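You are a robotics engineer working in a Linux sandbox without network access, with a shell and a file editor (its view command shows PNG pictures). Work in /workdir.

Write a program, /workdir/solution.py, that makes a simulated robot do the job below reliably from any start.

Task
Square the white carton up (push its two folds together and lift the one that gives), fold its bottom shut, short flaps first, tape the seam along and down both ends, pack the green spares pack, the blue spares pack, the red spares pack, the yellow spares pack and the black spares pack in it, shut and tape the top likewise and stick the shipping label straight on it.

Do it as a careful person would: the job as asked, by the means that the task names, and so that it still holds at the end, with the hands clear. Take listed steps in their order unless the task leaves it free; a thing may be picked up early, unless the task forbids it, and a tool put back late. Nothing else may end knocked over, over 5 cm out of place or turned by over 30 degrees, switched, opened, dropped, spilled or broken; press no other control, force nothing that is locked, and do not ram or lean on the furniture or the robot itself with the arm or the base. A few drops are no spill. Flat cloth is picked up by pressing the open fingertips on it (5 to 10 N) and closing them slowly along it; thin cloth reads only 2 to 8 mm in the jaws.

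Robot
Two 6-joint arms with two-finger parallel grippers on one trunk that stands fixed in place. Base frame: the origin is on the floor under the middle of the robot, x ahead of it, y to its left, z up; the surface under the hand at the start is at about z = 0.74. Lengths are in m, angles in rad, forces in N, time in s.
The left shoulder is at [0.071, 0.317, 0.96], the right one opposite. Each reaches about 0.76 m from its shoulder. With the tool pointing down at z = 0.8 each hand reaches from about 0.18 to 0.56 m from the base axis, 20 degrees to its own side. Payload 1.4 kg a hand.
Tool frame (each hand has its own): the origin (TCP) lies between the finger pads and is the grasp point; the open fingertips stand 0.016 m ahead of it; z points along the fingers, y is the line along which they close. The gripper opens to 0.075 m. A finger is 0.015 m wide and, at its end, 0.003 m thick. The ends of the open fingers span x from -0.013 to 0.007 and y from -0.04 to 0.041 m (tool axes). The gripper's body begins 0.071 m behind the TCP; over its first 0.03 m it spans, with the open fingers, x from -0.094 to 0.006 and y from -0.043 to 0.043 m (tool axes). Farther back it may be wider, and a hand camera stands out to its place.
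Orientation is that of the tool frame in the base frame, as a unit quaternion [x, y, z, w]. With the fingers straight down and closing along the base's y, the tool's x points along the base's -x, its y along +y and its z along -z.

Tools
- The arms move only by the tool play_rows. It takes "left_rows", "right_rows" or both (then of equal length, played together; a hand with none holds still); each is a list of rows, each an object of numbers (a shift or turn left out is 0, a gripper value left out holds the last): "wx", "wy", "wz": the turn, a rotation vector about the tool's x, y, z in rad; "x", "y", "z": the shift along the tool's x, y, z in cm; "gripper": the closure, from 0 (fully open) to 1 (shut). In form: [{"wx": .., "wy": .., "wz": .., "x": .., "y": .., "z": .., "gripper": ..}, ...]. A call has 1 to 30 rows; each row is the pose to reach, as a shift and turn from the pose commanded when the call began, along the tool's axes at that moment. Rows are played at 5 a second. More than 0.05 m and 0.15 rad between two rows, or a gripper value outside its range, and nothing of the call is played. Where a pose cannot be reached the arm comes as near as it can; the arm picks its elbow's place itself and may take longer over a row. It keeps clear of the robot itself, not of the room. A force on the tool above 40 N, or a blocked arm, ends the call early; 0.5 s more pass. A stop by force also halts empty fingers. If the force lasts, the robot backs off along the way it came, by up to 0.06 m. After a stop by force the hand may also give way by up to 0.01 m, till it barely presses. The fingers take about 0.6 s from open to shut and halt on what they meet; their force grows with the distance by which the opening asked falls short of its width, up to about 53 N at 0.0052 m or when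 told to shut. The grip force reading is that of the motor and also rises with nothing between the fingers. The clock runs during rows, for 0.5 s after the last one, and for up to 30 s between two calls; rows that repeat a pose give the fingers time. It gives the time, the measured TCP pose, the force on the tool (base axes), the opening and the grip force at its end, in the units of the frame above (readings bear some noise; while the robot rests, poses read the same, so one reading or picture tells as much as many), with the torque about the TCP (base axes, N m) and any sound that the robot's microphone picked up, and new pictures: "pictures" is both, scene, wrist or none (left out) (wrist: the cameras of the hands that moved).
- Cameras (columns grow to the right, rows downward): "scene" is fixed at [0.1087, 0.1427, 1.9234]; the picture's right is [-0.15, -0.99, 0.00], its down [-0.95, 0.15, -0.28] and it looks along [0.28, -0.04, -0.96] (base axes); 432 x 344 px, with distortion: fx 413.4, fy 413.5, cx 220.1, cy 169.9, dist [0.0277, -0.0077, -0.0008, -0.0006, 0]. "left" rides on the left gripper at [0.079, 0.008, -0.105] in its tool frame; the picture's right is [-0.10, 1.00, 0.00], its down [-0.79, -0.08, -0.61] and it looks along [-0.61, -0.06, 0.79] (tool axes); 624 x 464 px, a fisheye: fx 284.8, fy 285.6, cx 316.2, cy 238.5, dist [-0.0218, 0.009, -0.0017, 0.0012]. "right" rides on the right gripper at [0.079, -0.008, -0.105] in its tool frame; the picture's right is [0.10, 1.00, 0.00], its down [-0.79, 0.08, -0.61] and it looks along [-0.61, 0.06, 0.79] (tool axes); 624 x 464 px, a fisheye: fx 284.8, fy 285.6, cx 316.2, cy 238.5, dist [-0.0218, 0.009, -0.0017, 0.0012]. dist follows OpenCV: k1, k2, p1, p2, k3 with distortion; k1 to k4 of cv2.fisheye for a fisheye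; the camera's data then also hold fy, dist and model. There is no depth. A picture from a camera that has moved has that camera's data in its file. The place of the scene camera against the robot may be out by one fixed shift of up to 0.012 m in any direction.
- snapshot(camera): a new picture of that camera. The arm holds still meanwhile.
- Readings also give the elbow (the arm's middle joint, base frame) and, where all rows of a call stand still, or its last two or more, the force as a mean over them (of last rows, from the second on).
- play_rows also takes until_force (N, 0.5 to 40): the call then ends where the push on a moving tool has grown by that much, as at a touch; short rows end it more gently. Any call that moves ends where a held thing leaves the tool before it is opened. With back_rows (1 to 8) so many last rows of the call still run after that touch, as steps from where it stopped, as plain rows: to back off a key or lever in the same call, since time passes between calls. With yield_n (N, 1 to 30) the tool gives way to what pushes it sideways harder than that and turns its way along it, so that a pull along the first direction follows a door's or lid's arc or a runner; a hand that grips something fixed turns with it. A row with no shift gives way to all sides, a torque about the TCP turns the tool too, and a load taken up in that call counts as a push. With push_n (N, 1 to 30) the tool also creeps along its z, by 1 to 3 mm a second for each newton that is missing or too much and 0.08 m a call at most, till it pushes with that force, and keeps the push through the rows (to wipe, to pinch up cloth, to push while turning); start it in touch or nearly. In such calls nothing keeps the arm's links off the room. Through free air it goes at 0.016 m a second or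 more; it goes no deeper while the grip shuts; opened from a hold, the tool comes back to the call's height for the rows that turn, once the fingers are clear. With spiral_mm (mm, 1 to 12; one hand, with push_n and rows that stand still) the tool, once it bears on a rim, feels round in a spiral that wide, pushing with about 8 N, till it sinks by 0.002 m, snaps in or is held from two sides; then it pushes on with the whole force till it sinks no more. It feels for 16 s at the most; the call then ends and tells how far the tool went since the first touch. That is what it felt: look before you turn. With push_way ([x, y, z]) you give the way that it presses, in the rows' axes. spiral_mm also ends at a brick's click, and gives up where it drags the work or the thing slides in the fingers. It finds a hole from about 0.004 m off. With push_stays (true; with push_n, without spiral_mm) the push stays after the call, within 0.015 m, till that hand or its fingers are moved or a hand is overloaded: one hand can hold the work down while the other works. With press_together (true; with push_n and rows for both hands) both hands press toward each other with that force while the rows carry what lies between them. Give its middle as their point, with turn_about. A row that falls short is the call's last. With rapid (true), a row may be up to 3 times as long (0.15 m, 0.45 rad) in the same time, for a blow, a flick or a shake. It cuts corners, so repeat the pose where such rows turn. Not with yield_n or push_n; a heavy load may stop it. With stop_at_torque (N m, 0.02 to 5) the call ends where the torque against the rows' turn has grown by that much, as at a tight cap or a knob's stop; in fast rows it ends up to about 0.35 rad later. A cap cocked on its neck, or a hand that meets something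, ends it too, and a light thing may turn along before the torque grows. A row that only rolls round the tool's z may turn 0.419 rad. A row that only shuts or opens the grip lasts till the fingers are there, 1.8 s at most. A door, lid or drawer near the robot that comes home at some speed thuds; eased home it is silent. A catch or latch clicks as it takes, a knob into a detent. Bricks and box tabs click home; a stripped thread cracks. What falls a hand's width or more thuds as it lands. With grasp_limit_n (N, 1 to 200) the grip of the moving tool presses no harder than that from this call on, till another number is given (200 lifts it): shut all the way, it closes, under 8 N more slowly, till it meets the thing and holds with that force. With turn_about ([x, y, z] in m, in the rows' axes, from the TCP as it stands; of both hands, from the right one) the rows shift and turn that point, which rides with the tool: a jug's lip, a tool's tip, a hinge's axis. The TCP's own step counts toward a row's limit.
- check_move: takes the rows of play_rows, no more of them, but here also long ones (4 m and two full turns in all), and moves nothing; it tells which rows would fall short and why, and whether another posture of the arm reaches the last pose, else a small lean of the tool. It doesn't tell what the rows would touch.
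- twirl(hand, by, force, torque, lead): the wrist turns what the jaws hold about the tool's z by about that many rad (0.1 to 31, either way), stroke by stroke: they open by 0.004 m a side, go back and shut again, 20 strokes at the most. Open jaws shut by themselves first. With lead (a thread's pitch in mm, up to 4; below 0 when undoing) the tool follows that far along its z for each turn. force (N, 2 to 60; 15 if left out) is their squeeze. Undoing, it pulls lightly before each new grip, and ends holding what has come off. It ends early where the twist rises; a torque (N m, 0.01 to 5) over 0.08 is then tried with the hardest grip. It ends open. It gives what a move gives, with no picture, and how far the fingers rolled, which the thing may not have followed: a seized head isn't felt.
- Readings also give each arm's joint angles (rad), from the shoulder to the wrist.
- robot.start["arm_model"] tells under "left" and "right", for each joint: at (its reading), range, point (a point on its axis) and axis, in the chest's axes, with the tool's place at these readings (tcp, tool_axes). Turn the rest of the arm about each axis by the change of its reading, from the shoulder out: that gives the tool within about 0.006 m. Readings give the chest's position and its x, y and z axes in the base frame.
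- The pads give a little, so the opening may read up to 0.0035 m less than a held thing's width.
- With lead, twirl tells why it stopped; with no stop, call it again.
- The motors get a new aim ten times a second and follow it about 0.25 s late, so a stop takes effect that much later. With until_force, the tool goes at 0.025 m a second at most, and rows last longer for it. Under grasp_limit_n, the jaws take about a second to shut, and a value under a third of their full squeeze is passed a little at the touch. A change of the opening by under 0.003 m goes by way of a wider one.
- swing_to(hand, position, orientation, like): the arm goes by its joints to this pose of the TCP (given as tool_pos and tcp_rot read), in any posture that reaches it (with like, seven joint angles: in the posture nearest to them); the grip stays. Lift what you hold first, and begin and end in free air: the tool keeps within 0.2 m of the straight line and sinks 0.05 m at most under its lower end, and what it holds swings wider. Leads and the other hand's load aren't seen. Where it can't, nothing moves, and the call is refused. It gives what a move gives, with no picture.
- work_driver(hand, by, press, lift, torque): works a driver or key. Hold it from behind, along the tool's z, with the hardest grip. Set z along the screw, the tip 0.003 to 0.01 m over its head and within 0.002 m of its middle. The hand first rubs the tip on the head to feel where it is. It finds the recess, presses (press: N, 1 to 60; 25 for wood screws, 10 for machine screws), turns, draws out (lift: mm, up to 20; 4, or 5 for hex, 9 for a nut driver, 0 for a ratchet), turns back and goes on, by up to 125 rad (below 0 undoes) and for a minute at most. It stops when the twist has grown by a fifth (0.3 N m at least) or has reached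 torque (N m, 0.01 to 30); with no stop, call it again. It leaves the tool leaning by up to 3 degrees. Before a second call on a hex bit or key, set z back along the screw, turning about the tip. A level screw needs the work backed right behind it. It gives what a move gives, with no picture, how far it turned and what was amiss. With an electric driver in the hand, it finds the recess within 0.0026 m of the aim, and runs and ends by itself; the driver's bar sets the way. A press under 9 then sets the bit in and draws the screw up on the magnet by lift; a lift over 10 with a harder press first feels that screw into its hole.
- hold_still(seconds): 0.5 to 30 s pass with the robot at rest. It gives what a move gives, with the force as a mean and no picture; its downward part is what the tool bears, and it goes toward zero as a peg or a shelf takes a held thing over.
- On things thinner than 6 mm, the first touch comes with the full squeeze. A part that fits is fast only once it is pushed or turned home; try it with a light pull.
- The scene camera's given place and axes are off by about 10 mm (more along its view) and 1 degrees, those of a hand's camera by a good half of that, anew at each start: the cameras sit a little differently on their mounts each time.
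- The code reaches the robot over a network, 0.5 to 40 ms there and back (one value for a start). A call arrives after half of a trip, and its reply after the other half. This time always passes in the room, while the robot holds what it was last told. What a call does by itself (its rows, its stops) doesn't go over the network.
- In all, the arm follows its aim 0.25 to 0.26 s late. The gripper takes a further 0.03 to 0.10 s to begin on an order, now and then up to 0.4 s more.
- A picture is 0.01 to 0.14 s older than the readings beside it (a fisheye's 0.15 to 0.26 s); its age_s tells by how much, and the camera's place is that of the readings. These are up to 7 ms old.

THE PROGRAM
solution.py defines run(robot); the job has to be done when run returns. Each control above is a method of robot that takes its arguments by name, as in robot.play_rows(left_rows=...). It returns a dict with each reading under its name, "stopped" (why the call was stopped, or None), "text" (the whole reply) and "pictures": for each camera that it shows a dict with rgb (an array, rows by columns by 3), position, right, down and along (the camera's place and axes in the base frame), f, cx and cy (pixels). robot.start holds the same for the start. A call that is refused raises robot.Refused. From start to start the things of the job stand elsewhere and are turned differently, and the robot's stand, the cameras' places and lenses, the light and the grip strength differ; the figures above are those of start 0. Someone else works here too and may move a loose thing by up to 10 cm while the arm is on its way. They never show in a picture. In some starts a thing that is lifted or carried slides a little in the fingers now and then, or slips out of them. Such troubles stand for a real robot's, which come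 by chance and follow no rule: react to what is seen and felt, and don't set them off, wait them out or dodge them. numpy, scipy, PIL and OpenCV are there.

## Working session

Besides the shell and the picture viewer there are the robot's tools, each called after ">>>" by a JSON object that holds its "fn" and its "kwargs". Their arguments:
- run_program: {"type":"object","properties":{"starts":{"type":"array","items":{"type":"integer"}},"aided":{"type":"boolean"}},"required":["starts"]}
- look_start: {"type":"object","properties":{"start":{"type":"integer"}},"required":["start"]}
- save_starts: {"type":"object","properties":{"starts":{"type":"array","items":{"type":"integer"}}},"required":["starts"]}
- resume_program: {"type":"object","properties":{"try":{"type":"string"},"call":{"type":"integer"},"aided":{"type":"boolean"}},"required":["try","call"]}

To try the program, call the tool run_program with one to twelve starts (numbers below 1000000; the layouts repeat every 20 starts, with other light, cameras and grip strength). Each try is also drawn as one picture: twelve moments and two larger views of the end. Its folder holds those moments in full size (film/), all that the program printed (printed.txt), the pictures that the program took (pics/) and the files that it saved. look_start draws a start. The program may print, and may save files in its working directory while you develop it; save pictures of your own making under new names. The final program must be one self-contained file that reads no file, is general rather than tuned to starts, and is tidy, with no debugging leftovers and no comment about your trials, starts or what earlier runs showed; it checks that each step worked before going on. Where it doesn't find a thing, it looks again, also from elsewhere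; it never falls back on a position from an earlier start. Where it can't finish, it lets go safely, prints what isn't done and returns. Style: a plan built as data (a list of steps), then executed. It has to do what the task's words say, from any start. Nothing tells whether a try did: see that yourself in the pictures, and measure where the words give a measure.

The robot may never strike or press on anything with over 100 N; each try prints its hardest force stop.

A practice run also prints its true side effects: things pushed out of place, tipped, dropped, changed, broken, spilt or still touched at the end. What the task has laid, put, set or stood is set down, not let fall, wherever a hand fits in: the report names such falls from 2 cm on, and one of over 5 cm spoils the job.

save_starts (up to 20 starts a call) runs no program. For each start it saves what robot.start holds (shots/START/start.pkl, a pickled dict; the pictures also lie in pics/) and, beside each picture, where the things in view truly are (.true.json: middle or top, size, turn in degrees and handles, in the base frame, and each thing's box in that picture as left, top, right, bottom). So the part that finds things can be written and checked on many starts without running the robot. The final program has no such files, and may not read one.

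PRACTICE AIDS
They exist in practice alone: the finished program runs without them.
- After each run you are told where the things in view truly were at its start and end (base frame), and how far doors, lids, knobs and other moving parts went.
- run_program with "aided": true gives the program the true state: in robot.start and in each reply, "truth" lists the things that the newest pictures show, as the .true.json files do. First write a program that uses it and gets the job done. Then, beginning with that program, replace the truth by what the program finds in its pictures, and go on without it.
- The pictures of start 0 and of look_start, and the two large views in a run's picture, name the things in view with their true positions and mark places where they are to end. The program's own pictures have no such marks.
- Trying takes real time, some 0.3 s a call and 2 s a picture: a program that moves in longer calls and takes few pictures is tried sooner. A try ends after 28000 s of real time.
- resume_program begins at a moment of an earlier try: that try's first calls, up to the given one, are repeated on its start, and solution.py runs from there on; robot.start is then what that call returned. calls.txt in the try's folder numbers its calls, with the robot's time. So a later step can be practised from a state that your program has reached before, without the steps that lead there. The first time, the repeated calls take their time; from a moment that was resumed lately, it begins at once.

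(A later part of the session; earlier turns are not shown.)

>>> {"fn": "run_program", "kwargs": {"starts": [80,81,82,83,84,86,94,96,98,99]}}

```text
start 80: the program ran to its end; ended at 480 s after 255 calls; force stops 0; side effects: none; picture: runs/099_start80/film.png
truly, at the start (base frame, m): white carton middle [0.366, 0.153, 0.742], turned -73.0 degrees; spares pack middle [0.649, 0.178, 0.76], turned 89.0 degrees; white carton inside top [0.323, 0.14, 0.828], turned -73.0 degrees; spares pack middle [0.455, 0.547, 0.756], turned 20.0 degrees; spares pack middle [0.442, 0.365, 0.753], turned -110.0 degrees; spares pack middle [0.551, 0.447, 0.755], turned -124.0 degrees; spares pack middle [0.594, 0.312, 0.752], turned -43.0 degrees; shipping label middle [0.622, -0.415, 0.815], turned -126.0 degrees; white carton back bottom flap middle [0.324, -0.037, 0.752], turned to 0.0 degrees (shut 90.0, open 0.0); white carton back wall middle [0.414, -0.01, 0.752], turned to 178.0 degrees (shut 90.0, open 0.0); white carton front bottom flap middle [0.276, 0.126, 0.742], turned to 0.0 degrees (shut 90.0, open 0.0); white carton left bottom flap middle [0.269, 0.161, 0.749], turned to 0.0 degrees (shut 90.0, open 0.0); white carton left wall middle [0.356, 0.187, 0.749], turned to 2.0 degrees (shut 90.0, open 0.0); white carton back top flap middle [0.504, 0.017, 0.752], turned to 0.0 degrees (shut 90.0, open 0.0); white carton front top flap middle [0.456, 0.18, 0.742], turned to 0.0 degrees (shut 90.0, open 0.0); white carton left top flap middle [0.442, 0.212, 0.749], turned to 0.0 degrees (shut 90.0, open 0.0)
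truly, at the end (base frame, m): white carton middle [0.384, -0.054, 0.876], turned -79.0 degrees; spares pack middle [0.3, 0.448, 0.76], turned 89.0 degrees; white carton inside top [0.47, -0.038, 0.921], turned -79.0 degrees; spares pack middle [0.455, 0.547, 0.756], turned 20.0 degrees; spares pack middle [0.428, 0.451, 0.753], turned 180.0 degrees; spares pack middle [0.551, 0.447, 0.755], turned -124.0 degrees; spares pack middle [0.594, 0.312, 0.752], turned -43.0 degrees; shipping label middle [0.622, -0.415, 0.815], turned -126.0 degrees; red tape gun middle [0.425, -0.437, 0.769], turned -130.0 degrees; white carton front bottom flap middle [0.385, -0.054, 0.97], turned to 0.5 degrees (shut 90.0, open 0.0); white carton right wall middle [0.493, -0.16, 0.876], turned to 88.3 degrees (shut 90.0, open 0.0); white carton right bottom flap middle [0.486, -0.118, 0.93], turned to 80.4 degrees (shut 90.0, open 0.0); white carton left wall middle [0.447, 0.079, 0.876], turned to 88.3 degrees (shut 90.0, open 0.0); white carton right top flap middle [0.493, -0.16, 0.787], turned to -0.0 degrees (shut 90.0, open 0.0); white carton left bottom flap middle [0.454, 0.037, 0.929], turned to 81.8 degrees (shut 90.0, open 0.0); white carton front top flap middle [0.385, -0.054, 0.783], turned to 1.3 degrees (shut 90.0, open 0.0)
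truly, parts that move: white carton back bottom flap turns from 90 (shut) to 0 (open) degrees: 0 at the start, 0 to 0 on the way, 0 at the end; white carton back wall turns from 90 (shut) to 0 (open) degrees: 178 at the start, 45.5 to 178 on the way, 91.7 at the end; white carton front bottom flap turns from 90 (shut) to 0 (open) degrees: 0 at the start, 0 to 0.5 on the way, 0.5 at the end; white carton left bottom flap turns from 90 (shut) to 0 (open) degrees: 0 at the start, 0 to 135.3 on the way, 81.8 at the end; white carton left wall turns from 90 (shut) to 0 (open) degrees: 2 at the start, 2 to 103.6 on the way, 88.3 at the end; white carton back top flap turns from 90 (shut) to 0 (open) degrees: 0 at the start, 0 to 0 on the way, 0 at the end; white carton front top flap turns from 90 (shut) to 0 (open) degrees: 0 at the start, 0 to 1.3 on the way, 1.3 at the end; white carton left top flap turns from 90 (shut) to 0 (open) degrees: 0 at the start, 0 to 0 on the way, -0 at the end
Trouble: the left hand has no room to pinch the far flap.
Trouble: the left hand has no room to pinch the far flap.
Trouble: the left hand has no room to pinch the far flap.
Trouble: the left hand has no room to pinch the far flap.
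Trouble: the left hand has no room to pinch the far flap.
Trouble: the left hand has no room to pinch the far flap.
Trouble: the left hand has no room to pinch the far flap.
Trouble: the left hand has no room to pinch the far flap.
Not done: fold the long bottom flaps; tape the bottom; lay the carton on its side; stand the carton on its bottom; pack the green spares pack; pack the blue spares pack; pack the red spares pack; pack the yellow spares pack; pack the black spares pack; move the carton to where its top is shut; fold the short top flaps; fold the long top flaps; tape the top; move the carton to where it is labelled; peel the shipping label off its feeder; lay the shipping label on the carton; press the shipping label down; put the tape gun back; take the hands clear.

start 81: the program ran to its end; ended at 1199 s after 620 calls; force stops 2, the hardest at 49 N; side effects: none; picture: runs/099_start81/film.png
truly, at the start (base frame, m): white carton middle [0.266, 0.048, 0.742], turned -90.0 degrees; spares pack middle [0.5, 0.417, 0.76], turned -126.0 degrees; white carton inside top [0.221, 0.048, 0.828], turned -90.0 degrees; spares pack middle [0.283, 0.449, 0.756], turned -109.0 degrees; spares pack middle [0.261, 0.292, 0.753], turned 172.0 degrees; spares pack middle [0.43, 0.3, 0.755], turned 39.0 degrees; spares pack middle [0.485, 0.146, 0.752], turned -167.0 degrees; shipping label middle [0.52, -0.534, 0.815], turned -117.0 degrees; white carton left wall middle [0.266, 0.083, 0.749], turned to 2.0 degrees (shut 90.0, open 0.0); white carton back wall middle [0.267, -0.122, 0.752], turned to 178.0 degrees (shut 90.0, open 0.0); white carton front top flap middle [0.36, 0.048, 0.742], turned to 0.0 degrees (shut 90.0, open 0.0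); white carton left top flap middle [0.356, 0.083, 0.749], turned to 0.0 degrees (shut 90.0, open 0.0); white carton front bottom flap middle [0.172, 0.048, 0.742], turned to 0.0 degrees (shut 90.0, open 0.0); white carton back top flap middle [0.36, -0.122, 0.752], turned to 0.0 degrees (shut 90.0, open 0.0); white carton left bottom flap middle [0.176, 0.083, 0.749], turned to 0.0 degrees (shut 90.0, open 0.0); white carton back bottom flap middle [0.173, -0.122, 0.752], turned to 0.0 degrees (shut 90.0, open 0.0)
truly, at the end (base frame, m): white carton middle [0.513, 0.004, 0.792], turned -91.0 degrees; shipping label middle [0.381, 0.011, 0.845], turned -3.0 degrees; red tape gun middle [0.364, -0.36, 0.769], turned 4.0 degrees; white carton left wall middle [0.428, 0.124, 0.792], turned to 87.9 degrees (shut 90.0, open 0.0); white carton right wall middle [0.424, -0.12, 0.792], turned to 87.9 degrees (shut 90.0, open 0.0); white carton left top flap middle [0.429, 0.081, 0.839], turned to 89.9 degrees (shut 90.0, open 0.0); white carton right top flap middle [0.423, -0.076, 0.839], turned to 89.9 degrees (shut 90.0, open 0.0); white carton back top flap middle [0.383, 0.0, 0.843], turned to 90.2 degrees (shut 90.0, open 0.0); white carton back wall middle [0.339, 0.001, 0.792], turned to 92.1 degrees (shut 90.0, open 0.0); white carton front top flap middle [0.47, 0.005, 0.843], turned to 90.1 degrees (shut 90.0, open 0.0); label feeder middle [0.543, -0.546, 0.777], turned -117.0 degrees
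truly, parts that move: white carton left wall turns from 90 (shut) to 0 (open) degrees: 2 at the start, 2 to 105 on the way, 87.9 at the end; white carton back wall turns from 90 (shut) to 0 (open) degrees: 178 at the start, 45 to 178 on the way, 92.1 at the end; white carton front top flap turns from 90 (shut) to 0 (open) degrees: 0 at the start, -3.3 to 90.3 on the way, 90.1 at the end; white carton left top flap turns from 90 (shut) to 0 (open) degrees: 0 at the start, -1.5 to 115 on the way, 89.9 at the end; white carton front bottom flap turns from 90 (shut) to 0 (open) degrees: 0 at the start, -1.7 to 90.3 on the way, 90 at the end; white carton back top flap turns from 90 (shut) to 0 (open) degrees: 0 at the start, -0.9 to 90.3 on the way, 90.2 at the end; white carton left bottom flap turns from 90 (shut) to 0 (open) degrees: 0 at the start, -0.2 to 134.4 on the way, 89.7 at the end; white carton back bottom flap turns from 90 (shut) to 0 (open) degrees: 0 at the start, 0 to 90.3 on the way, 90 at the end
Trouble: the move was stopped: stopped in row 5 (left hand): the force on the tool passed its limit at 45 N (the readings are from after the stop); the commanded pose is now the measured one.
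Trouble: the move was stopped: stopped in row 5 (left hand): the force on the tool passed its limit at 49 N (the readings are from after the stop); the commanded pose is now the measured one.
Trouble: the move was stopped: stopped in row 15 (left hand): the held thing left the tool; the commanded pose is now the measured one.
Trouble: the move was stopped: stopped in row 10 (left hand): the held thing left the tool; the commanded pose is now the measured one.
The carton is packed, taped and labelled.

start 82: the program ran to its end; ended at 1171 s after 576 calls; force stops 0; side effects: none; picture: runs/099_start82/film.png
truly, at the start (base frame, m): spares pack middle [0.421, 0.562, 0.76], turned -155.0 degrees; white carton inside top [0.274, 0.261, 0.828], turned -70.0 degrees; spares pack middle [0.294, 0.673, 0.756], turned 10.0 degrees; spares pack middle [0.522, 0.347, 0.753], turned 129.0 degrees; spares pack middle [0.214, 0.456, 0.755], turned 88.0 degrees; spares pack middle [0.564, 0.203, 0.752], turned -30.0 degrees; shipping label middle [0.352, -0.317, 0.815], turned -89.0 degrees; label feeder middle [0.378, -0.316, 0.777], turned -89.0 degrees; white carton left wall middle [0.303, 0.31, 0.749], turned to 2.0 degrees (shut 90.0, open 0.0); white carton left bottom flap middle [0.219, 0.278, 0.749], turned to 0.0 degrees (shut 90.0, open 0.0); white carton front bottom flap middle [0.228, 0.244, 0.742], turned to 0.0 degrees (shut 90.0, open 0.0); white carton left top flap middle [0.387, 0.341, 0.749], turned to 0.0 degrees (shut 90.0, open 0.0); red tape gun middle [0.363, -0.156, 0.769], turned 2.0 degrees; white carton front top flap middle [0.403, 0.31, 0.742], turned to 0.0 degrees (shut 90.0, open 0.0); white carton back wall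 middle [0.375, 0.118, 0.752], turned to 178.0 degrees (shut 90.0, open 0.0); white carton back bottom flap middle [0.287, 0.085, 0.752], turned to 0.0 degrees (shut 90.0, open 0.0)
truly, at the end (base frame, m): white carton middle [0.569, 0.085, 0.792], turned -91.0 degrees; shipping label middle [0.438, 0.086, 0.845], turned 0.0 degrees; label feeder middle [0.378, -0.316, 0.777], turned -89.0 degrees; red tape gun middle [0.361, -0.155, 0.769], turned 3.0 degrees; white carton left top flap middle [0.485, 0.162, 0.839], turned to 89.9 degrees (shut 90.0, open 0.0); white carton left wall middle [0.484, 0.206, 0.792], turned to 88.1 degrees (shut 90.0, open 0.0); white carton back top flap middle [0.438, 0.082, 0.843], turned to 90.2 degrees (shut 90.0, open 0.0); white carton back wall middle [0.395, 0.083, 0.792], turned to 91.9 degrees (shut 90.0, open 0.0); white carton front top flap middle [0.525, 0.086, 0.843], turned to 90.1 degrees (shut 90.0, open 0.0); white carton right wall middle [0.479, -0.038, 0.792], turned to 88.1 degrees (shut 90.0, open 0.0); white carton right top flap middle [0.479, 0.005, 0.839], turned to 89.9 degrees (shut 90.0, open 0.0)
truly, parts that move: white carton left wall turns from 90 (shut) to 0 (open) degrees: 2 at the start, 2 to 104.2 on the way, 88.1 at the end; white carton left bottom flap turns from 90 (shut) to 0 (open) degrees: 0 at the start, -0.5 to 133.6 on the way, 89.7 at the end; white carton front bottom flap turns from 90 (shut) to 0 (open) degrees: 0 at the start, -1.3 to 90.3 on the way, 90 at the end; white carton left top flap turns from 90 (shut) to 0 (open) degrees: 0 at the start, -0.1 to 124.9 on the way, 89.9 at the end; white carton front top flap turns from 90 (shut) to 0 (open) degrees: 0 at the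 start, -5.7 to 90.3 on the way, 90.1 at the end; white carton back wall turns from 90 (shut) to 0 (open) degrees: 178 at the start, 46.2 to 178 on the way, 91.9 at the end; white carton back bottom flap turns from 90 (shut) to 0 (open) degrees: 0 at the start, 0 to 90.3 on the way, 90 at the end; white carton back top flap turns from 90 (shut) to 0 (open) degrees: 0 at the start, -0.4 to 90.3 on the way, 90.2 at the end
Trouble: the tape does not cover the seam and both ends.
The carton is packed, taped and labelled.

start 83: the program ran to its end; ended at 700 s after 362 calls; force stops 0; side effects: none; picture: runs/099_start83/film.png
truly, at the start (base frame, m): white carton middle [0.352, 0.189, 0.742], turned -90.0 degrees; spares pack middle [0.381, 0.397, 0.76], turned -114.0 degrees; white carton inside top [0.307, 0.188, 0.828], turned -90.0 degrees; spares pack middle [0.284, 0.377, 0.756], turned 81.0 degrees; spares pack middle [0.508, 0.479, 0.753], turned 25.0 degrees; spares pack middle [0.318, 0.532, 0.755], turned 76.0 degrees; spares pack middle [0.526, 0.184, 0.752], turned -98.0 degrees; shipping label middle [0.406, -0.4, 0.815], turned -109.0 degrees; white carton back bottom flap middle [0.259, 0.018, 0.752], turned to 0.0 degrees (shut 90.0, open 0.0); white carton back wall middle [0.353, 0.019, 0.752], turned to 178.0 degrees (shut 90.0, open 0.0); white carton back top flap middle [0.447, 0.02, 0.752], turned to 0.0 degrees (shut 90.0, open 0.0); white carton front bottom flap middle [0.258, 0.188, 0.742], turned to 0.0 degrees (shut 90.0, open 0.0); white carton left bottom flap middle [0.262, 0.223, 0.749], turned to 0.0 degrees (shut 90.0, open 0.0); white carton left wall middle [0.352, 0.224, 0.749], turned to 2.0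 degrees (shut 90.0, open 0.0); white carton left top flap middle [0.441, 0.225, 0.749], turned to 0.0 degrees (shut 90.0, open 0.0); red tape gun middle [0.363, -0.206, 0.769], turned 2.0 degrees
truly, at the end (base frame, m): white carton middle [0.53, 0.08, 0.792], turned -91.0 degrees; spares pack middle [0.475, 0.12, 0.767], turned 91.0 degrees; white carton inside top [0.443, 0.081, 0.748], turned -91.0 degrees; spares pack middle [0.34, 0.424, 0.756], turned 81.0 degrees; spares pack middle [0.508, 0.479, 0.753], turned 25.0 degrees; spares pack middle [0.318, 0.532, 0.755], turned 76.0 degrees; spares pack middle [0.554, 0.324, 0.752], turned -90.0 degrees; shipping label middle [0.406, -0.4, 0.815], turned -109.0 degrees; red tape gun middle [0.262, -0.316, 0.769], turned -106.0 degrees; white carton left top flap middle [0.444, 0.202, 0.882], turned to -0.0 degrees (shut 90.0, open 0.0); label feeder middle [0.431, -0.408, 0.777], turned -109.0 degrees; white carton back top flap middle [0.357, 0.08, 0.886], turned to 1.1 degrees (shut 90.0, open 0.0); white carton left wall middle [0.444, 0.202, 0.792], turned to 89.1 degrees (shut 90.0, open 0.0); white carton back wall middle [0.356, 0.08, 0.792], turned to 90.9 degrees (shut 90.0, open 0.0); white carton left bottom flap middle [0.444, 0.158, 0.746], turned to 89.9 degrees (shut 90.0, open 0.0); white carton right top flap middle [0.441, -0.042, 0.882], turned to -0.0 degrees (shut 90.0, open 0.0)
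truly, parts that move: white carton back bottom flap turns from 90 (shut) to 0 (open) degrees: 0 at the start, 0 to 90.3 on the way, 90.1 at the end; white carton back wall turns from 90 (shut) to 0 (open) degrees: 178 at the start, 45.2 to 178 on the way, 90.9 at the end; white carton back top flap turns from 90 (shut) to 0 (open) degrees: 0 at the start, 0 to 1.1 on the way, 1.1 at the end; white carton front bottom flap turns from 90 (shut) to 0 (open) degrees: 0 at the start, -0.6 to 90.3 on the way, 90.2 at the end; white carton left bottom flap turns from 90 (shut) to 0 (open) degrees: 0 at the start, -0.3 to 133.7 on the way, 89.9 at the end; white carton left wall turns from 90 (shut) to 0 (open) degrees: 2 at the start, 2 to 104.8 on the way, 89.1 at the end; white carton left top flap turns from 90 (shut) to 0 (open) degrees: 0 at the start, 0 to 0 on the way, -0 at the end; white carton front top flap turns from 90 (shut) to 0 (open) degrees: 0 at the start, -2.5 to 1.5 on the way, -0.1 at the end
Trouble: the blue is not in the left hand.
Trouble: the move was stopped: the arm would meet the robot's body.
Trouble: the move was stopped: the arm would meet the robot's body.
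Trouble: the move was stopped: the arm would meet the robot's body.
Trouble: the move was stopped: the arm would meet the robot's body.
Trouble: the move was stopped: the arm would meet the robot's body.
Trouble: the move was stopped: the arm would meet the robot's body.
Trouble: the move was stopped: the arm would meet the robot's body.
Not done: pack the blue spares pack; pack the red spares pack; pack the yellow spares pack; pack the black spares pack; move the carton to where its top is shut; fold the short top flaps; fold the long top flaps; tape the top; move the carton to where it is labelled; peel the shipping label off its feeder; lay the shipping label on the carton; press the shipping label down; put the tape gun back; take the hands clear.

start 84: the program ran to its end; ended at 1118 s after 564 calls; force stops 0; side effects: none; picture: runs/099_start84/film.png
truly, at the start (base frame, m): white carton middle [0.4, 0.09, 0.742], turned -90.0 degrees; spares pack middle [0.431, 0.296, 0.76], turned -175.0 degrees; white carton inside top [0.355, 0.09, 0.828], turned -90.0 degrees; spares pack middle [0.371, 0.424, 0.756], turned -133.0 degrees; spares pack middle [0.589, 0.209, 0.753], turned 11.0 degrees; spares pack middle [0.26, 0.388, 0.755], turned -140.0 degrees; spares pack middle [0.615, 0.298, 0.752], turned 109.0 degrees; shipping label middle [0.505, -0.455, 0.815], turned -90.0 degrees; red tape gun middle [0.414, -0.306, 0.769], turned 2.0 degrees; label feeder middle [0.531, -0.455, 0.777], turned -90.0 degrees; white carton right bottom flap middle [0.31, -0.115, 0.745], turned to -0.0 degrees (shut 90.0, open 0.0); white carton right wall middle [0.4, -0.115, 0.745], turned to 2.0 degrees (shut 90.0, open 0.0); white carton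 back bottom flap middle [0.306, -0.08, 0.752], turned to 0.0 degrees (shut 90.0, open 0.0); white carton back wall middle [0.4, -0.08, 0.752], turned to 178.0 degrees (shut 90.0, open 0.0); white carton back top flap middle [0.494, -0.08, 0.752], turned to 0.0 degrees (shut 90.0, open 0.0)
truly, at the end (base frame, m): white carton middle [0.515, 0.003, 0.792], turned -90.0 degrees; shipping label middle [0.386, 0.003, 0.845], turned -1.0 degrees; red tape gun middle [0.41, -0.307, 0.769], turned 3.0 degrees; white carton left wall middle [0.429, 0.124, 0.792], turned to 89.0 degrees (shut 90.0, open 0.0); white carton right wall middle [0.427, -0.12, 0.792], turned to 89.0 degrees (shut 90.0, open 0.0); white carton left top flap middle [0.429, 0.081, 0.839], turned to 89.9 degrees (shut 90.0, open 0.0); white carton right top flap middle [0.427, -0.076, 0.839], turned to 89.9 degrees (shut 90.0, open 0.0); label feeder middle [0.531, -0.455, 0.777], turned -90.0 degrees; white carton back top flap middle [0.384, 0.001, 0.843], turned to 90.2 degrees (shut 90.0, open 0.0); white carton back wall middle [0.341, 0.002, 0.792], turned to 91.0 degrees (shut 90.0, open 0.0); white carton front top flap middle [0.471, 0.003, 0.843], turned to 90.1 degrees (shut 90.0, open 0.0)
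truly, parts that move: white carton right bottom flap turns from 90 (shut) to 0 (open) degrees: -0 at the start, -0 to 131 on the way, 89.7 at the end; white carton right wall turns from 90 (shut) to 0 (open) degrees: 2 at the start, 2 to 134.2 on the way, 89 at the end; white carton back bottom flap turns from 90 (shut) to 0 (open) degrees: 0 at the start, 0 to 90.3 on the way, 90 at the end; white carton back wall turns from 90 (shut) to 0 (open) degrees: 178 at the start, 45.8 to 178 on the way, 91 at the end; white carton back top flap turns from 90 (shut) to 0 (open) degrees: 0 at the start, -0.3 to 90.3 on the way, 90.2 at the end; white carton left bottom flap turns from 90 (shut) to 0 (open) degrees: 0 at the start, -0.2 to 133.7 on the way, 89.7 at the end; white carton left wall turns from 90 (shut) to 0 (open) degrees: 2 at the start, 2 to 104.2 on the way, 89 at the end; white carton front bottom flap turns from 90 (shut) to 0 (open) degrees: 0 at the start, -0.3 to 90.3 on the way, 90 at the end
Trouble: the move was stopped: stopped in row 8 (left hand): the held thing left the tool; the commanded pose is now the measured one.
The carton is packed, taped and labelled.

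start 86: the program ran to its end; ended at 1168 s after 587 calls; force stops 0; side effects: none; picture: runs/099_start86/film.png
truly, at the start (base frame, m): white carton middle [0.393, 0.21, 0.742], turned -71.0 degrees; spares pack middle [0.58, 0.432, 0.76], turned -120.0 degrees; white carton inside top [0.351, 0.196, 0.828], turned -71.0 degrees; spares pack middle [0.3, 0.443, 0.756], turned -1.0 degrees; spares pack middle [0.515, 0.545, 0.753], turned -34.0 degrees; spares pack middle [0.441, 0.417, 0.755], turned 158.0 degrees; spares pack middle [0.621, 0.265, 0.752], turned 116.0 degrees; shipping label middle [0.532, -0.37, 0.815], turned -121.0 degrees; white carton back bottom flap middle [0.359, 0.019, 0.752], turned to 0.0 degrees (shut 90.0, open 0.0); white carton left wall middle [0.382, 0.243, 0.749], turned to 2.0 degrees (shut 90.0, open 0.0); white carton front bottom flap middle [0.304, 0.18, 0.742], turned to 0.0 degrees (shut 90.0, open 0.0); white carton left top flap middle [0.467, 0.272, 0.749], turned to 0.0 degrees (shut 90.0, open 0.0); white carton back wall middle [0.448, 0.049, 0.752], turned to 178.0 degrees (shut 90.0, open 0.0); white carton left bottom flap middle [0.297, 0.214, 0.749], turned to 0.0 degrees (shut 90.0, open 0.0); white carton front top flap middle [0.482, 0.24, 0.742], turned to 0.0 degrees (shut 90.0, open 0.0); white carton back top flap middle [0.537, 0.079, 0.752], turned to 0.0 degrees (shut 90.0, open 0.0)
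truly, at the end (base frame, m): white carton middle [0.514, 0.043, 0.792], turned -92.0 degrees; shipping label middle [0.383, 0.048, 0.845], turned -2.0 degrees; white carton left wall middle [0.43, 0.165, 0.792], turned to 88.3 degrees (shut 90.0, open 0.0); white carton left top flap middle [0.43, 0.122, 0.839], turned to 89.9 degrees (shut 90.0, open 0.0); red tape gun middle [0.413, -0.206, 0.769], turned 3.0 degrees; white carton back top flap middle [0.383, 0.042, 0.843], turned to 90.2 degrees (shut 90.0, open 0.0); white carton back wall middle [0.34, 0.043, 0.792], turned to 91.7 degrees (shut 90.0, open 0.0); white carton right wall middle [0.424, -0.079, 0.792], turned to 88.3 degrees (shut 90.0, open 0.0); label feeder middle [0.555, -0.383, 0.777], turned -121.0 degrees; white carton right top flap middle [0.424, -0.036, 0.839], turned to 89.9 degrees (shut 90.0, open 0.0); white carton front top flap middle [0.471, 0.044, 0.843], turned to 90.1 degrees (shut 90.0, open 0.0)
truly, parts that move: white carton back bottom flap turns from 90 (shut) to 0 (open) degrees: 0 at the start, 0 to 90.3 on the way, 90 at the end; white carton left wall turns from 90 (shut) to 0 (open) degrees: 2 at the start, 2 to 104.3 on the way, 88.3 at the end; white carton front bottom flap turns from 90 (shut) to 0 (open) degrees: 0 at the start, 0 to 90.3 on the way, 90 at the end; white carton left top flap turns from 90 (shut) to 0 (open) degrees: 0 at the start, 0 to 126.2 on the way, 89.9 at the end; white carton back wall turns from 90 (shut) to 0 (open) degrees: 178 at the start, 46.1 to 178 on the way, 91.7 at the end; white carton left bottom flap turns from 90 (shut) to 0 (open) degrees: 0 at the start, -0.4 to 132.8 on the way, 89.7 at the end; white carton front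 top flap turns from 90 (shut) to 0 (open) degrees: 0 at the start, -5.6 to 90.3 on the way, 90.1 at the end; white carton back top flap turns from 90 (shut) to 0 (open) degrees: 0 at the start, -0.5 to 90.3 on the way, 90.2 at the end
Trouble: the move was stopped: stopped in row 10 (left hand): the held thing left the tool; the commanded pose is now the measured one.
The carton is packed, taped and labelled.

start 94: the program ran to its end; ended at 1179 s after 581 calls; force stops 0; side effects: none; picture: runs/099_start94/film.png
truly, at the start (base frame, m): white carton middle [0.401, 0.047, 0.742], turned -83.0 degrees; spares pack middle [0.748, 0.166, 0.76], turned 138.0 degrees; white carton inside top [0.357, 0.042, 0.828], turned -83.0 degrees; spares pack middle [0.435, 0.371, 0.756], turned 169.0 degrees; spares pack middle [0.497, 0.252, 0.753], turned -84.0 degrees; spares pack middle [0.663, 0.379, 0.755], turned -27.0 degrees; spares pack middle [0.674, 0.27, 0.752], turned 68.0 degrees; shipping label middle [0.682, -0.541, 0.815], turned -65.0 degrees; white carton back bottom flap middle [0.327, -0.132, 0.752], turned to 0.0 degrees (shut 90.0, open 0.0); white carton front bottom flap middle [0.308, 0.037, 0.742], turned to 0.0 degrees (shut 90.0, open 0.0); white carton back wall middle [0.42, -0.121, 0.752], turned to 178.0 degrees (shut 90.0, open 0.0); white carton left bottom flap middle [0.308, 0.072, 0.749], turned to 0.0 degrees (shut 90.0, open 0.0); white carton left wall middle [0.397, 0.082, 0.749], turned to 2.0 degrees (shut 90.0, open 0.0); white carton back top flap middle [0.514, -0.111, 0.752], turned to 0.0 degrees (shut 90.0, open 0.0); white carton front top flap middle [0.494, 0.058, 0.742], turned to 0.0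 degrees (shut 90.0, open 0.0); white carton left top flap middle [0.486, 0.093, 0.749], turned to 0.0 degrees (shut 90.0, open 0.0)
truly, at the end (base frame, m): white carton middle [0.515, 0.005, 0.792], turned -90.0 degrees; shipping label middle [0.387, 0.004, 0.845], turned -2.0 degrees; white carton left wall middle [0.428, 0.126, 0.792], turned to 88.7 degrees (shut 90.0, open 0.0); white carton left top flap middle [0.429, 0.083, 0.839], turned to 89.9 degrees (shut 90.0, open 0.0); white carton right wall middle [0.427, -0.118, 0.792], turned to 88.7 degrees (shut 90.0, open 0.0); white carton right top flap middle [0.427, -0.075, 0.839], turned to 89.9 degrees (shut 90.0, open 0.0); red tape gun middle [0.512, -0.357, 0.769], turned 3.0 degrees; white carton back top flap middle [0.384, 0.002, 0.843], turned to 90.2 degrees (shut 90.0, open 0.0); white carton back wall middle [0.341, 0.002, 0.792], turned to 91.3 degrees (shut 90.0, open 0.0); white carton front top flap middle [0.471, 0.006, 0.843], turned to 90.1 degrees (shut 90.0, open 0.0)
truly, parts that move: white carton back bottom flap turns from 90 (shut) to 0 (open) degrees: 0 at the start, 0 to 90.3 on the way, 90 at the end; white carton front bottom flap turns from 90 (shut) to 0 (open) degrees: 0 at the start, -0.5 to 90.3 on the way, 90 at the end; white carton back wall turns from 90 (shut) to 0 (open) degrees: 178 at the start, 46.7 to 178 on the way, 91.3 at the end; white carton left bottom flap turns from 90 (shut) to 0 (open) degrees: 0 at the start, -0.9 to 133.3 on the way, 89.7 at the end; white carton left wall turns from 90 (shut) to 0 (open) degrees: 2 at the start, 2 to 103.2 on the way, 88.7 at the end; white carton back top flap turns from 90 (shut) to 0 (open) degrees: 0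 at the start, -0.1 to 90.3 on the way, 90.2 at the end; white carton front top flap turns from 90 (shut) to 0 (open) degrees: 0 at the start, -5.5 to 90.3 on the way, 90.1 at the end; white carton left top flap turns from 90 (shut) to 0 (open) degrees: 0 at the start, -0.5 to 126.1 on the way, 89.9 at the end
The carton is packed, taped and labelled.

start 96: the program ran to its end; ended at 381 s after 206 calls; force stops 0; side effects: none; picture: runs/099_start96/film.png
truly, at the start (base frame, m): white carton middle [0.476, 0.16, 0.742], turned -70.0 degrees; spares pack middle [0.686, 0.369, 0.76], turned 11.0 degrees; white carton inside top [0.434, 0.145, 0.828], turned -70.0 degrees; spares pack middle [0.485, 0.375, 0.756], turned -86.0 degrees; spares pack middle [0.682, 0.24, 0.753], turned -3.0 degrees; spares pack middle [0.391, 0.522, 0.755], turned -72.0 degrees; spares pack middle [0.704, 0.141, 0.752], turned 159.0 degrees; shipping label middle [0.635, -0.356, 0.815], turned -96.0 degrees; white carton back bottom flap middle [0.445, -0.031, 0.752], turned to 0.0 degrees (shut 90.0, open 0.0); white carton front bottom flap middle [0.388, 0.128, 0.742], turned to 0.0 degrees (shut 90.0, open 0.0); white carton left bottom flap middle [0.38, 0.163, 0.749], turned to 0.0 degrees (shut 90.0, open 0.0); white carton back wall middle [0.534, 0.0, 0.752], turned to 178.0 degrees (shut 90.0, open 0.0); white carton left wall middle [0.464, 0.193, 0.749], turned to 2.0 degrees (shut 90.0, open 0.0); red tape gun middle [0.513, -0.206, 0.769], turned 2.0 degrees; white carton back top flap middle [0.622, 0.032, 0.752], turned to 0.0 degrees (shut 90.0, open 0.0); white carton front top flap middle [0.564, 0.192, 0.742], turned to 0.0 degrees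 (shut 90.0, open 0.0)
truly, at the end (base frame, m): spares pack middle [0.686, 0.369, 0.76], turned 11.0 degrees; white carton inside top [0.375, 0.08, 0.828], turned -38.0 degrees; spares pack middle [0.479, 0.448, 0.756], turned -150.0 degrees; spares pack middle [0.642, 0.293, 0.753], turned 2.0 degrees; spares pack middle [0.391, 0.522, 0.755], turned -72.0 degrees; spares pack middle [0.382, 0.324, 0.752], turned -120.0 degrees; shipping label middle [0.635, -0.356, 0.815], turned -96.0 degrees; white carton left top flap middle [0.431, 0.208, 0.748], turned to 0.4 degrees (shut 90.0, open 0.0); red tape gun middle [0.49, -0.326, 0.769], turned 70.0 degrees; white carton left wall middle [0.375, 0.137, 0.749], turned to 2.0 degrees (shut 90.0, open 0.0); white carton front top flap middle [0.461, 0.189, 0.742], turned to -0.0 degrees (shut 90.0, open 0.0); white carton left bottom flap middle [0.319, 0.067, 0.749], turned to 0.0 degrees (shut 90.0, open 0.0); white carton front bottom flap middle [0.345, 0.042, 0.742], turned to 0.0 degrees (shut 90.0, open 0.0); white carton back bottom flap middle [0.478, -0.064, 0.752], turned to 0.0 degrees (shut 90.0, open 0.0); white carton right bottom flap middle [0.508, -0.082, 0.745], turned to -0.0 degrees (shut 90.0, open 0.0)
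truly, parts that move: white carton back bottom flap turns from 90 (shut) to 0 (open) degrees: 0 at the start, 0 to 0 on the way, 0 at the end; white carton front bottom flap turns from 90 (shut) to 0 (open) degrees: 0 at the start, 0 to 0 on the way, 0 at the end; white carton left bottom flap turns from 90 (shut) to 0 (open) degrees: 0 at the start, 0 to 0 on the way, 0 at the end; white carton back wall turns from 90 (shut) to 0 (open) degrees: 178 at the start, 178 to 178 on the way, 178 at the end; white carton left wall turns from 90 (shut) to 0 (open) degrees: 2 at the start, 2 to 2 on the way, 2 at the end; white carton back top flap turns from 90 (shut) to 0 (open) degrees: 0 at the start, 0 to 0 on the way, 0 at the end; white carton front top flap turns from 90 (shut) to 0 (open) degrees: 0 at the start, -0.1 to 0 on the way, -0 at the end; white carton left top flap turns from 90 (shut) to 0 (open) degrees: 0 at the start, 0 to 0.4 on the way, 0.4 at the end
Trouble: the right hand has no room to pry the carton.
Trouble: the right hand has no room to pry the carton.
Trouble: the right hand has no room to pry the carton.
Trouble: the right hand has no room to pry the carton.
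Trouble: the right hand has no room to pry the carton.
Trouble: the right hand has no room to pry the carton.
Trouble: the right hand has no room to pry the carton.
Trouble: the right hand has no room to pry the carton.
Not done: square the carton up; turn the carton bottom up; move the carton to where its bottom is shut; fold the short bottom flaps; fold the long bottom flaps; tape the bottom; lay the carton on its side; stand the carton on its bottom; pack the green spares pack; pack the blue spares pack; pack the red spares pack; pack the yellow spares pack; pack the black spares pack; move the carton to where its top is shut; fold the short top flaps; fold the long top flaps; tape the top; move the carton to where it is labelled; peel the shipping label off its feeder; lay the shipping label on the carton; press the shipping label down; put the tape gun back; take the hands clear.

start 98: the program ran to its end; ended at 1219 s after 596 calls; force stops 0; side effects: none; picture: runs/099_start98/film.png
truly, at the start (base frame, m): white carton middle [0.35, 0.09, 0.742], turned -90.0 degrees; spares pack middle [0.594, 0.286, 0.76], turned 3.0 degrees; white carton inside top [0.305, 0.09, 0.828], turned -90.0 degrees; spares pack middle [0.391, 0.357, 0.756], turned 162.0 degrees; spares pack middle [0.32, 0.471, 0.753], turned -152.0 degrees; spares pack middle [0.238, 0.257, 0.755], turned -50.0 degrees; spares pack middle [0.516, 0.392, 0.752], turned -65.0 degrees; shipping label middle [0.455, -0.455, 0.815], turned -90.0 degrees; white carton back bottom flap middle [0.256, -0.08, 0.752], turned to 0.0 degrees (shut 90.0, open 0.0); white carton front bottom flap middle [0.256, 0.09, 0.742], turned to 0.0 degrees (shut 90.0, open 0.0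); white carton back wall middle [0.35, -0.08, 0.752], turned to 178.0 degrees (shut 90.0, open 0.0); white carton left bottom flap middle [0.26, 0.125, 0.749], turned to 0.0 degrees (shut 90.0, open 0.0); white carton left wall middle [0.35, 0.125, 0.749], turned to 2.0 degrees (shut 90.0, open 0.0); white carton back top flap middle [0.444, -0.08, 0.752], turned to 0.0 degrees (shut 90.0, open 0.0); white carton front top flap middle [0.444, 0.09, 0.742], turned to 0.0 degrees (shut 90.0, open 0.0); white carton left top flap middle [0.44, 0.125, 0.749], turned to 0.0 degrees (shut 90.0, open 0.0)
truly, at the end (base frame, m): white carton middle [0.515, 0.003, 0.792], turned -92.0 degrees; shipping label middle [0.382, 0.008, 0.845], turned -5.0 degrees; red tape gun middle [0.366, -0.309, 0.769], turned 3.0 degrees; white carton right wall middle [0.424, -0.119, 0.792], turned to 87.8 degrees (shut 90.0, open 0.0); label feeder middle [0.481, -0.455, 0.777], turned -90.0 degrees; white carton left wall middle [0.431, 0.125, 0.792], turned to 87.8 degrees (shut 90.0, open 0.0); white carton left top flap middle [0.432, 0.082, 0.839], turned to 89.9 degrees (shut 90.0, open 0.0); white carton right top flap middle [0.424, -0.076, 0.839], turned to 89.9 degrees (shut 90.0, open 0.0); white carton back top flap middle [0.384, 0.001, 0.843], turned to 90.2 degrees (shut 90.0, open 0.0); white carton back wall middle [0.341, 0.003, 0.792], turned to 92.2 degrees (shut 90.0, open 0.0); white carton front top flap middle [0.471, 0.005, 0.843], turned to 90.1 degrees (shut 90.0, open 0.0)
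truly, parts that move: white carton back bottom flap turns from 90 (shut) to 0 (open) degrees: 0 at the start, 0 to 90.3 on the way, 90 at the end; white carton front bottom flap turns from 90 (shut) to 0 (open) degrees: 0 at the start, -1.8 to 90.3 on the way, 90 at the end; white carton back wall turns from 90 (shut) to 0 (open) degrees: 178 at the start, 45 to 178 on the way, 92.2 at the end; white carton left bottom flap turns from 90 (shut) to 0 (open) degrees: 0 at the start, -0.2 to 131.2 on the way, 89.7 at the end; white carton left wall turns from 90 (shut) to 0 (open) degrees: 2 at the start, 2 to 104.4 on the way, 87.8 at the end; white carton back top flap turns from 90 (shut) to 0 (open) degrees: 0 at the start, 0 to 90.3 on the way, 90.2 at the end; white carton front top flap turns from 90 (shut) to 0 (open) degrees: 0 at the start, -3 to 90.3 on the way, 90.1 at the end; white carton left top flap turns from 90 (shut) to 0 (open) degrees: 0 at the start, 0 to 124.5 on the way, 89.9 at the end
Trouble: the tape does not cover the seam and both ends.
The carton is packed, taped and labelled.

start 99: the program ran to its end; ended at 875 s after 459 calls; force stops 1, the hardest at 44 N; side effects: spare sticks on the floor; picture: runs/099_start99/film.png
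truly, at the start (base frame, m): white carton middle [0.4, 0.14, 0.742], turned -90.0 degrees; spares pack middle [0.382, 0.518, 0.76], turned -97.0 degrees; white carton inside top [0.355, 0.14, 0.828], turned -90.0 degrees; spares pack middle [0.264, 0.4, 0.756], turned -22.0 degrees; spares pack middle [0.488, 0.441, 0.753], turned -74.0 degrees; spares pack middle [0.598, 0.386, 0.755], turned 80.0 degrees; spares pack middle [0.48, 0.308, 0.752], turned 174.0 degrees; shipping label middle [0.505, -0.405, 0.815], turned -90.0 degrees; white carton back bottom flap middle [0.306, -0.03, 0.752], turned to 0.0 degrees (shut 90.0, open 0.0); white carton back wall middle [0.4, -0.03, 0.752], turned to 178.0 degrees (shut 90.0, open 0.0); white carton front bottom flap middle [0.306, 0.14, 0.742], turned to 0.0 degrees (shut 90.0, open 0.0); white carton left bottom flap middle [0.31, 0.175, 0.749], turned to 0.0 degrees (shut 90.0, open 0.0); white carton left wall middle [0.4, 0.175, 0.749], turned to 2.0 degrees (shut 90.0, open 0.0); white carton back top flap middle [0.494, -0.03, 0.752], turned to 0.0 degrees (shut 90.0, open 0.0); white carton left top flap middle [0.49, 0.175, 0.749], turned to 0.0 degrees (shut 90.0, open 0.0); white carton front top flap middle [0.494, 0.14, 0.742], turned to 0.0 degrees (shut 90.0, open 0.0)
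truly, at the end (base frame, m): white carton middle [0.588, 0.443, 0.788], turned -175.0 degrees; spares pack middle [0.593, 0.479, 0.773], turned 4.0 degrees; white carton inside top [0.58, 0.539, 0.777], turned -175.0 degrees; spares pack middle [0.252, 0.402, 0.756], turned -23.0 degrees; spares pack middle [0.612, 0.41, 0.755], turned 57.0 degrees; shipping label middle [0.505, -0.405, 0.815], turned -90.0 degrees; red tape gun middle [0.3, -0.407, 0.769], turned -102.0 degrees; white carton right top flap middle [0.46, 0.482, 0.903], turned to 1.4 degrees (shut 90.0, open 0.0); white carton right wall middle [0.457, 0.513, 0.819], turned to 87.9 degrees (shut 90.0, open 0.0); label feeder middle [0.531, -0.405, 0.777], turned -90.0 degrees; white carton front top flap middle [0.592, 0.403, 0.873], turned to -11.0 degrees (shut 90.0, open 0.0); white carton right bottom flap middle [0.498, 0.534, 0.775], turned to 89.8 degrees (shut 90.0, open 0.0); white carton back top flap middle [0.571, 0.572, 0.937], turned to -0.4 degrees (shut 90.0, open 0.0); white carton front bottom flap middle [0.583, 0.501, 0.756], turned to 90.0 degrees (shut 90.0, open 0.0); white carton back wall middle [0.568, 0.604, 0.849], turned to 92.1 degrees (shut 90.0, open 0.0); white carton back bottom flap middle [0.57, 0.582, 0.786], turned to 89.9 degrees (shut 90.0, open 0.0)
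truly, parts that move: white carton back bottom flap turns from 90 (shut) to 0 (open) degrees: 0 at the start, 0 to 90.3 on the way, 89.9 at the end; white carton back wall turns from 90 (shut) to 0 (open) degrees: 178 at the start, 45 to 178 on the way, 92.1 at the end; white carton front bottom flap turns from 90 (shut) to 0 (open) degrees: 0 at the start, -1.1 to 90.3 on the way, 90 at the end; white carton left bottom flap turns from 90 (shut) to 0 (open) degrees: 0 at the start, -0.1 to 133.1 on the way, 89.8 at the end; white carton left wall turns from 90 (shut) to 0 (open) degrees: 2 at the start, 2 to 104.5 on the way, 87.9 at the end; white carton back top flap turns from 90 (shut) to 0 (open) degrees: 0 at the start, -9.5 to 1.3 on the way, -0.4 at the end; white carton left top flap turns from 90 (shut) to 0 (open) degrees: 0 at the start, -1.9 to 0 on the way, -1.3 at the end; white carton front top flap turns from 90 (shut) to 0 (open) degrees: 0 at the start, -22 to 2 on the way, -11 at the end
Trouble: the move was stopped: stopped in row 8 (left hand): the held thing left the tool; the commanded pose is now the measured one.
Trouble: the blue pack does not go down to its berth.
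Trouble: the move was stopped: stopped in row 7 (left hand): the force on the tool passed its limit at 44 N (the readings are from after the stop); the commanded pose is now the measured one.
Trouble: the red is not to be seen.
Trouble: the red is not to be seen.
Trouble: the red is not to be seen.
Trouble: the red is not to be seen.
Trouble: the red is not to be seen.
Trouble: the move was stopped: the arm would meet the robot's body.
Trouble: the red is not to be seen.
Trouble: the red is not to be seen.
Not done: pack the red spares pack; pack the yellow spares pack; pack the black spares pack; move the carton to where its top is shut; fold the short top flaps; fold the long top flaps; tape the top; move the carton to where it is labelled; peel the shipping label off its feeder; lay the shipping label on the carton; press the shipping label down; put the tape gun back; take the hands clear.
```

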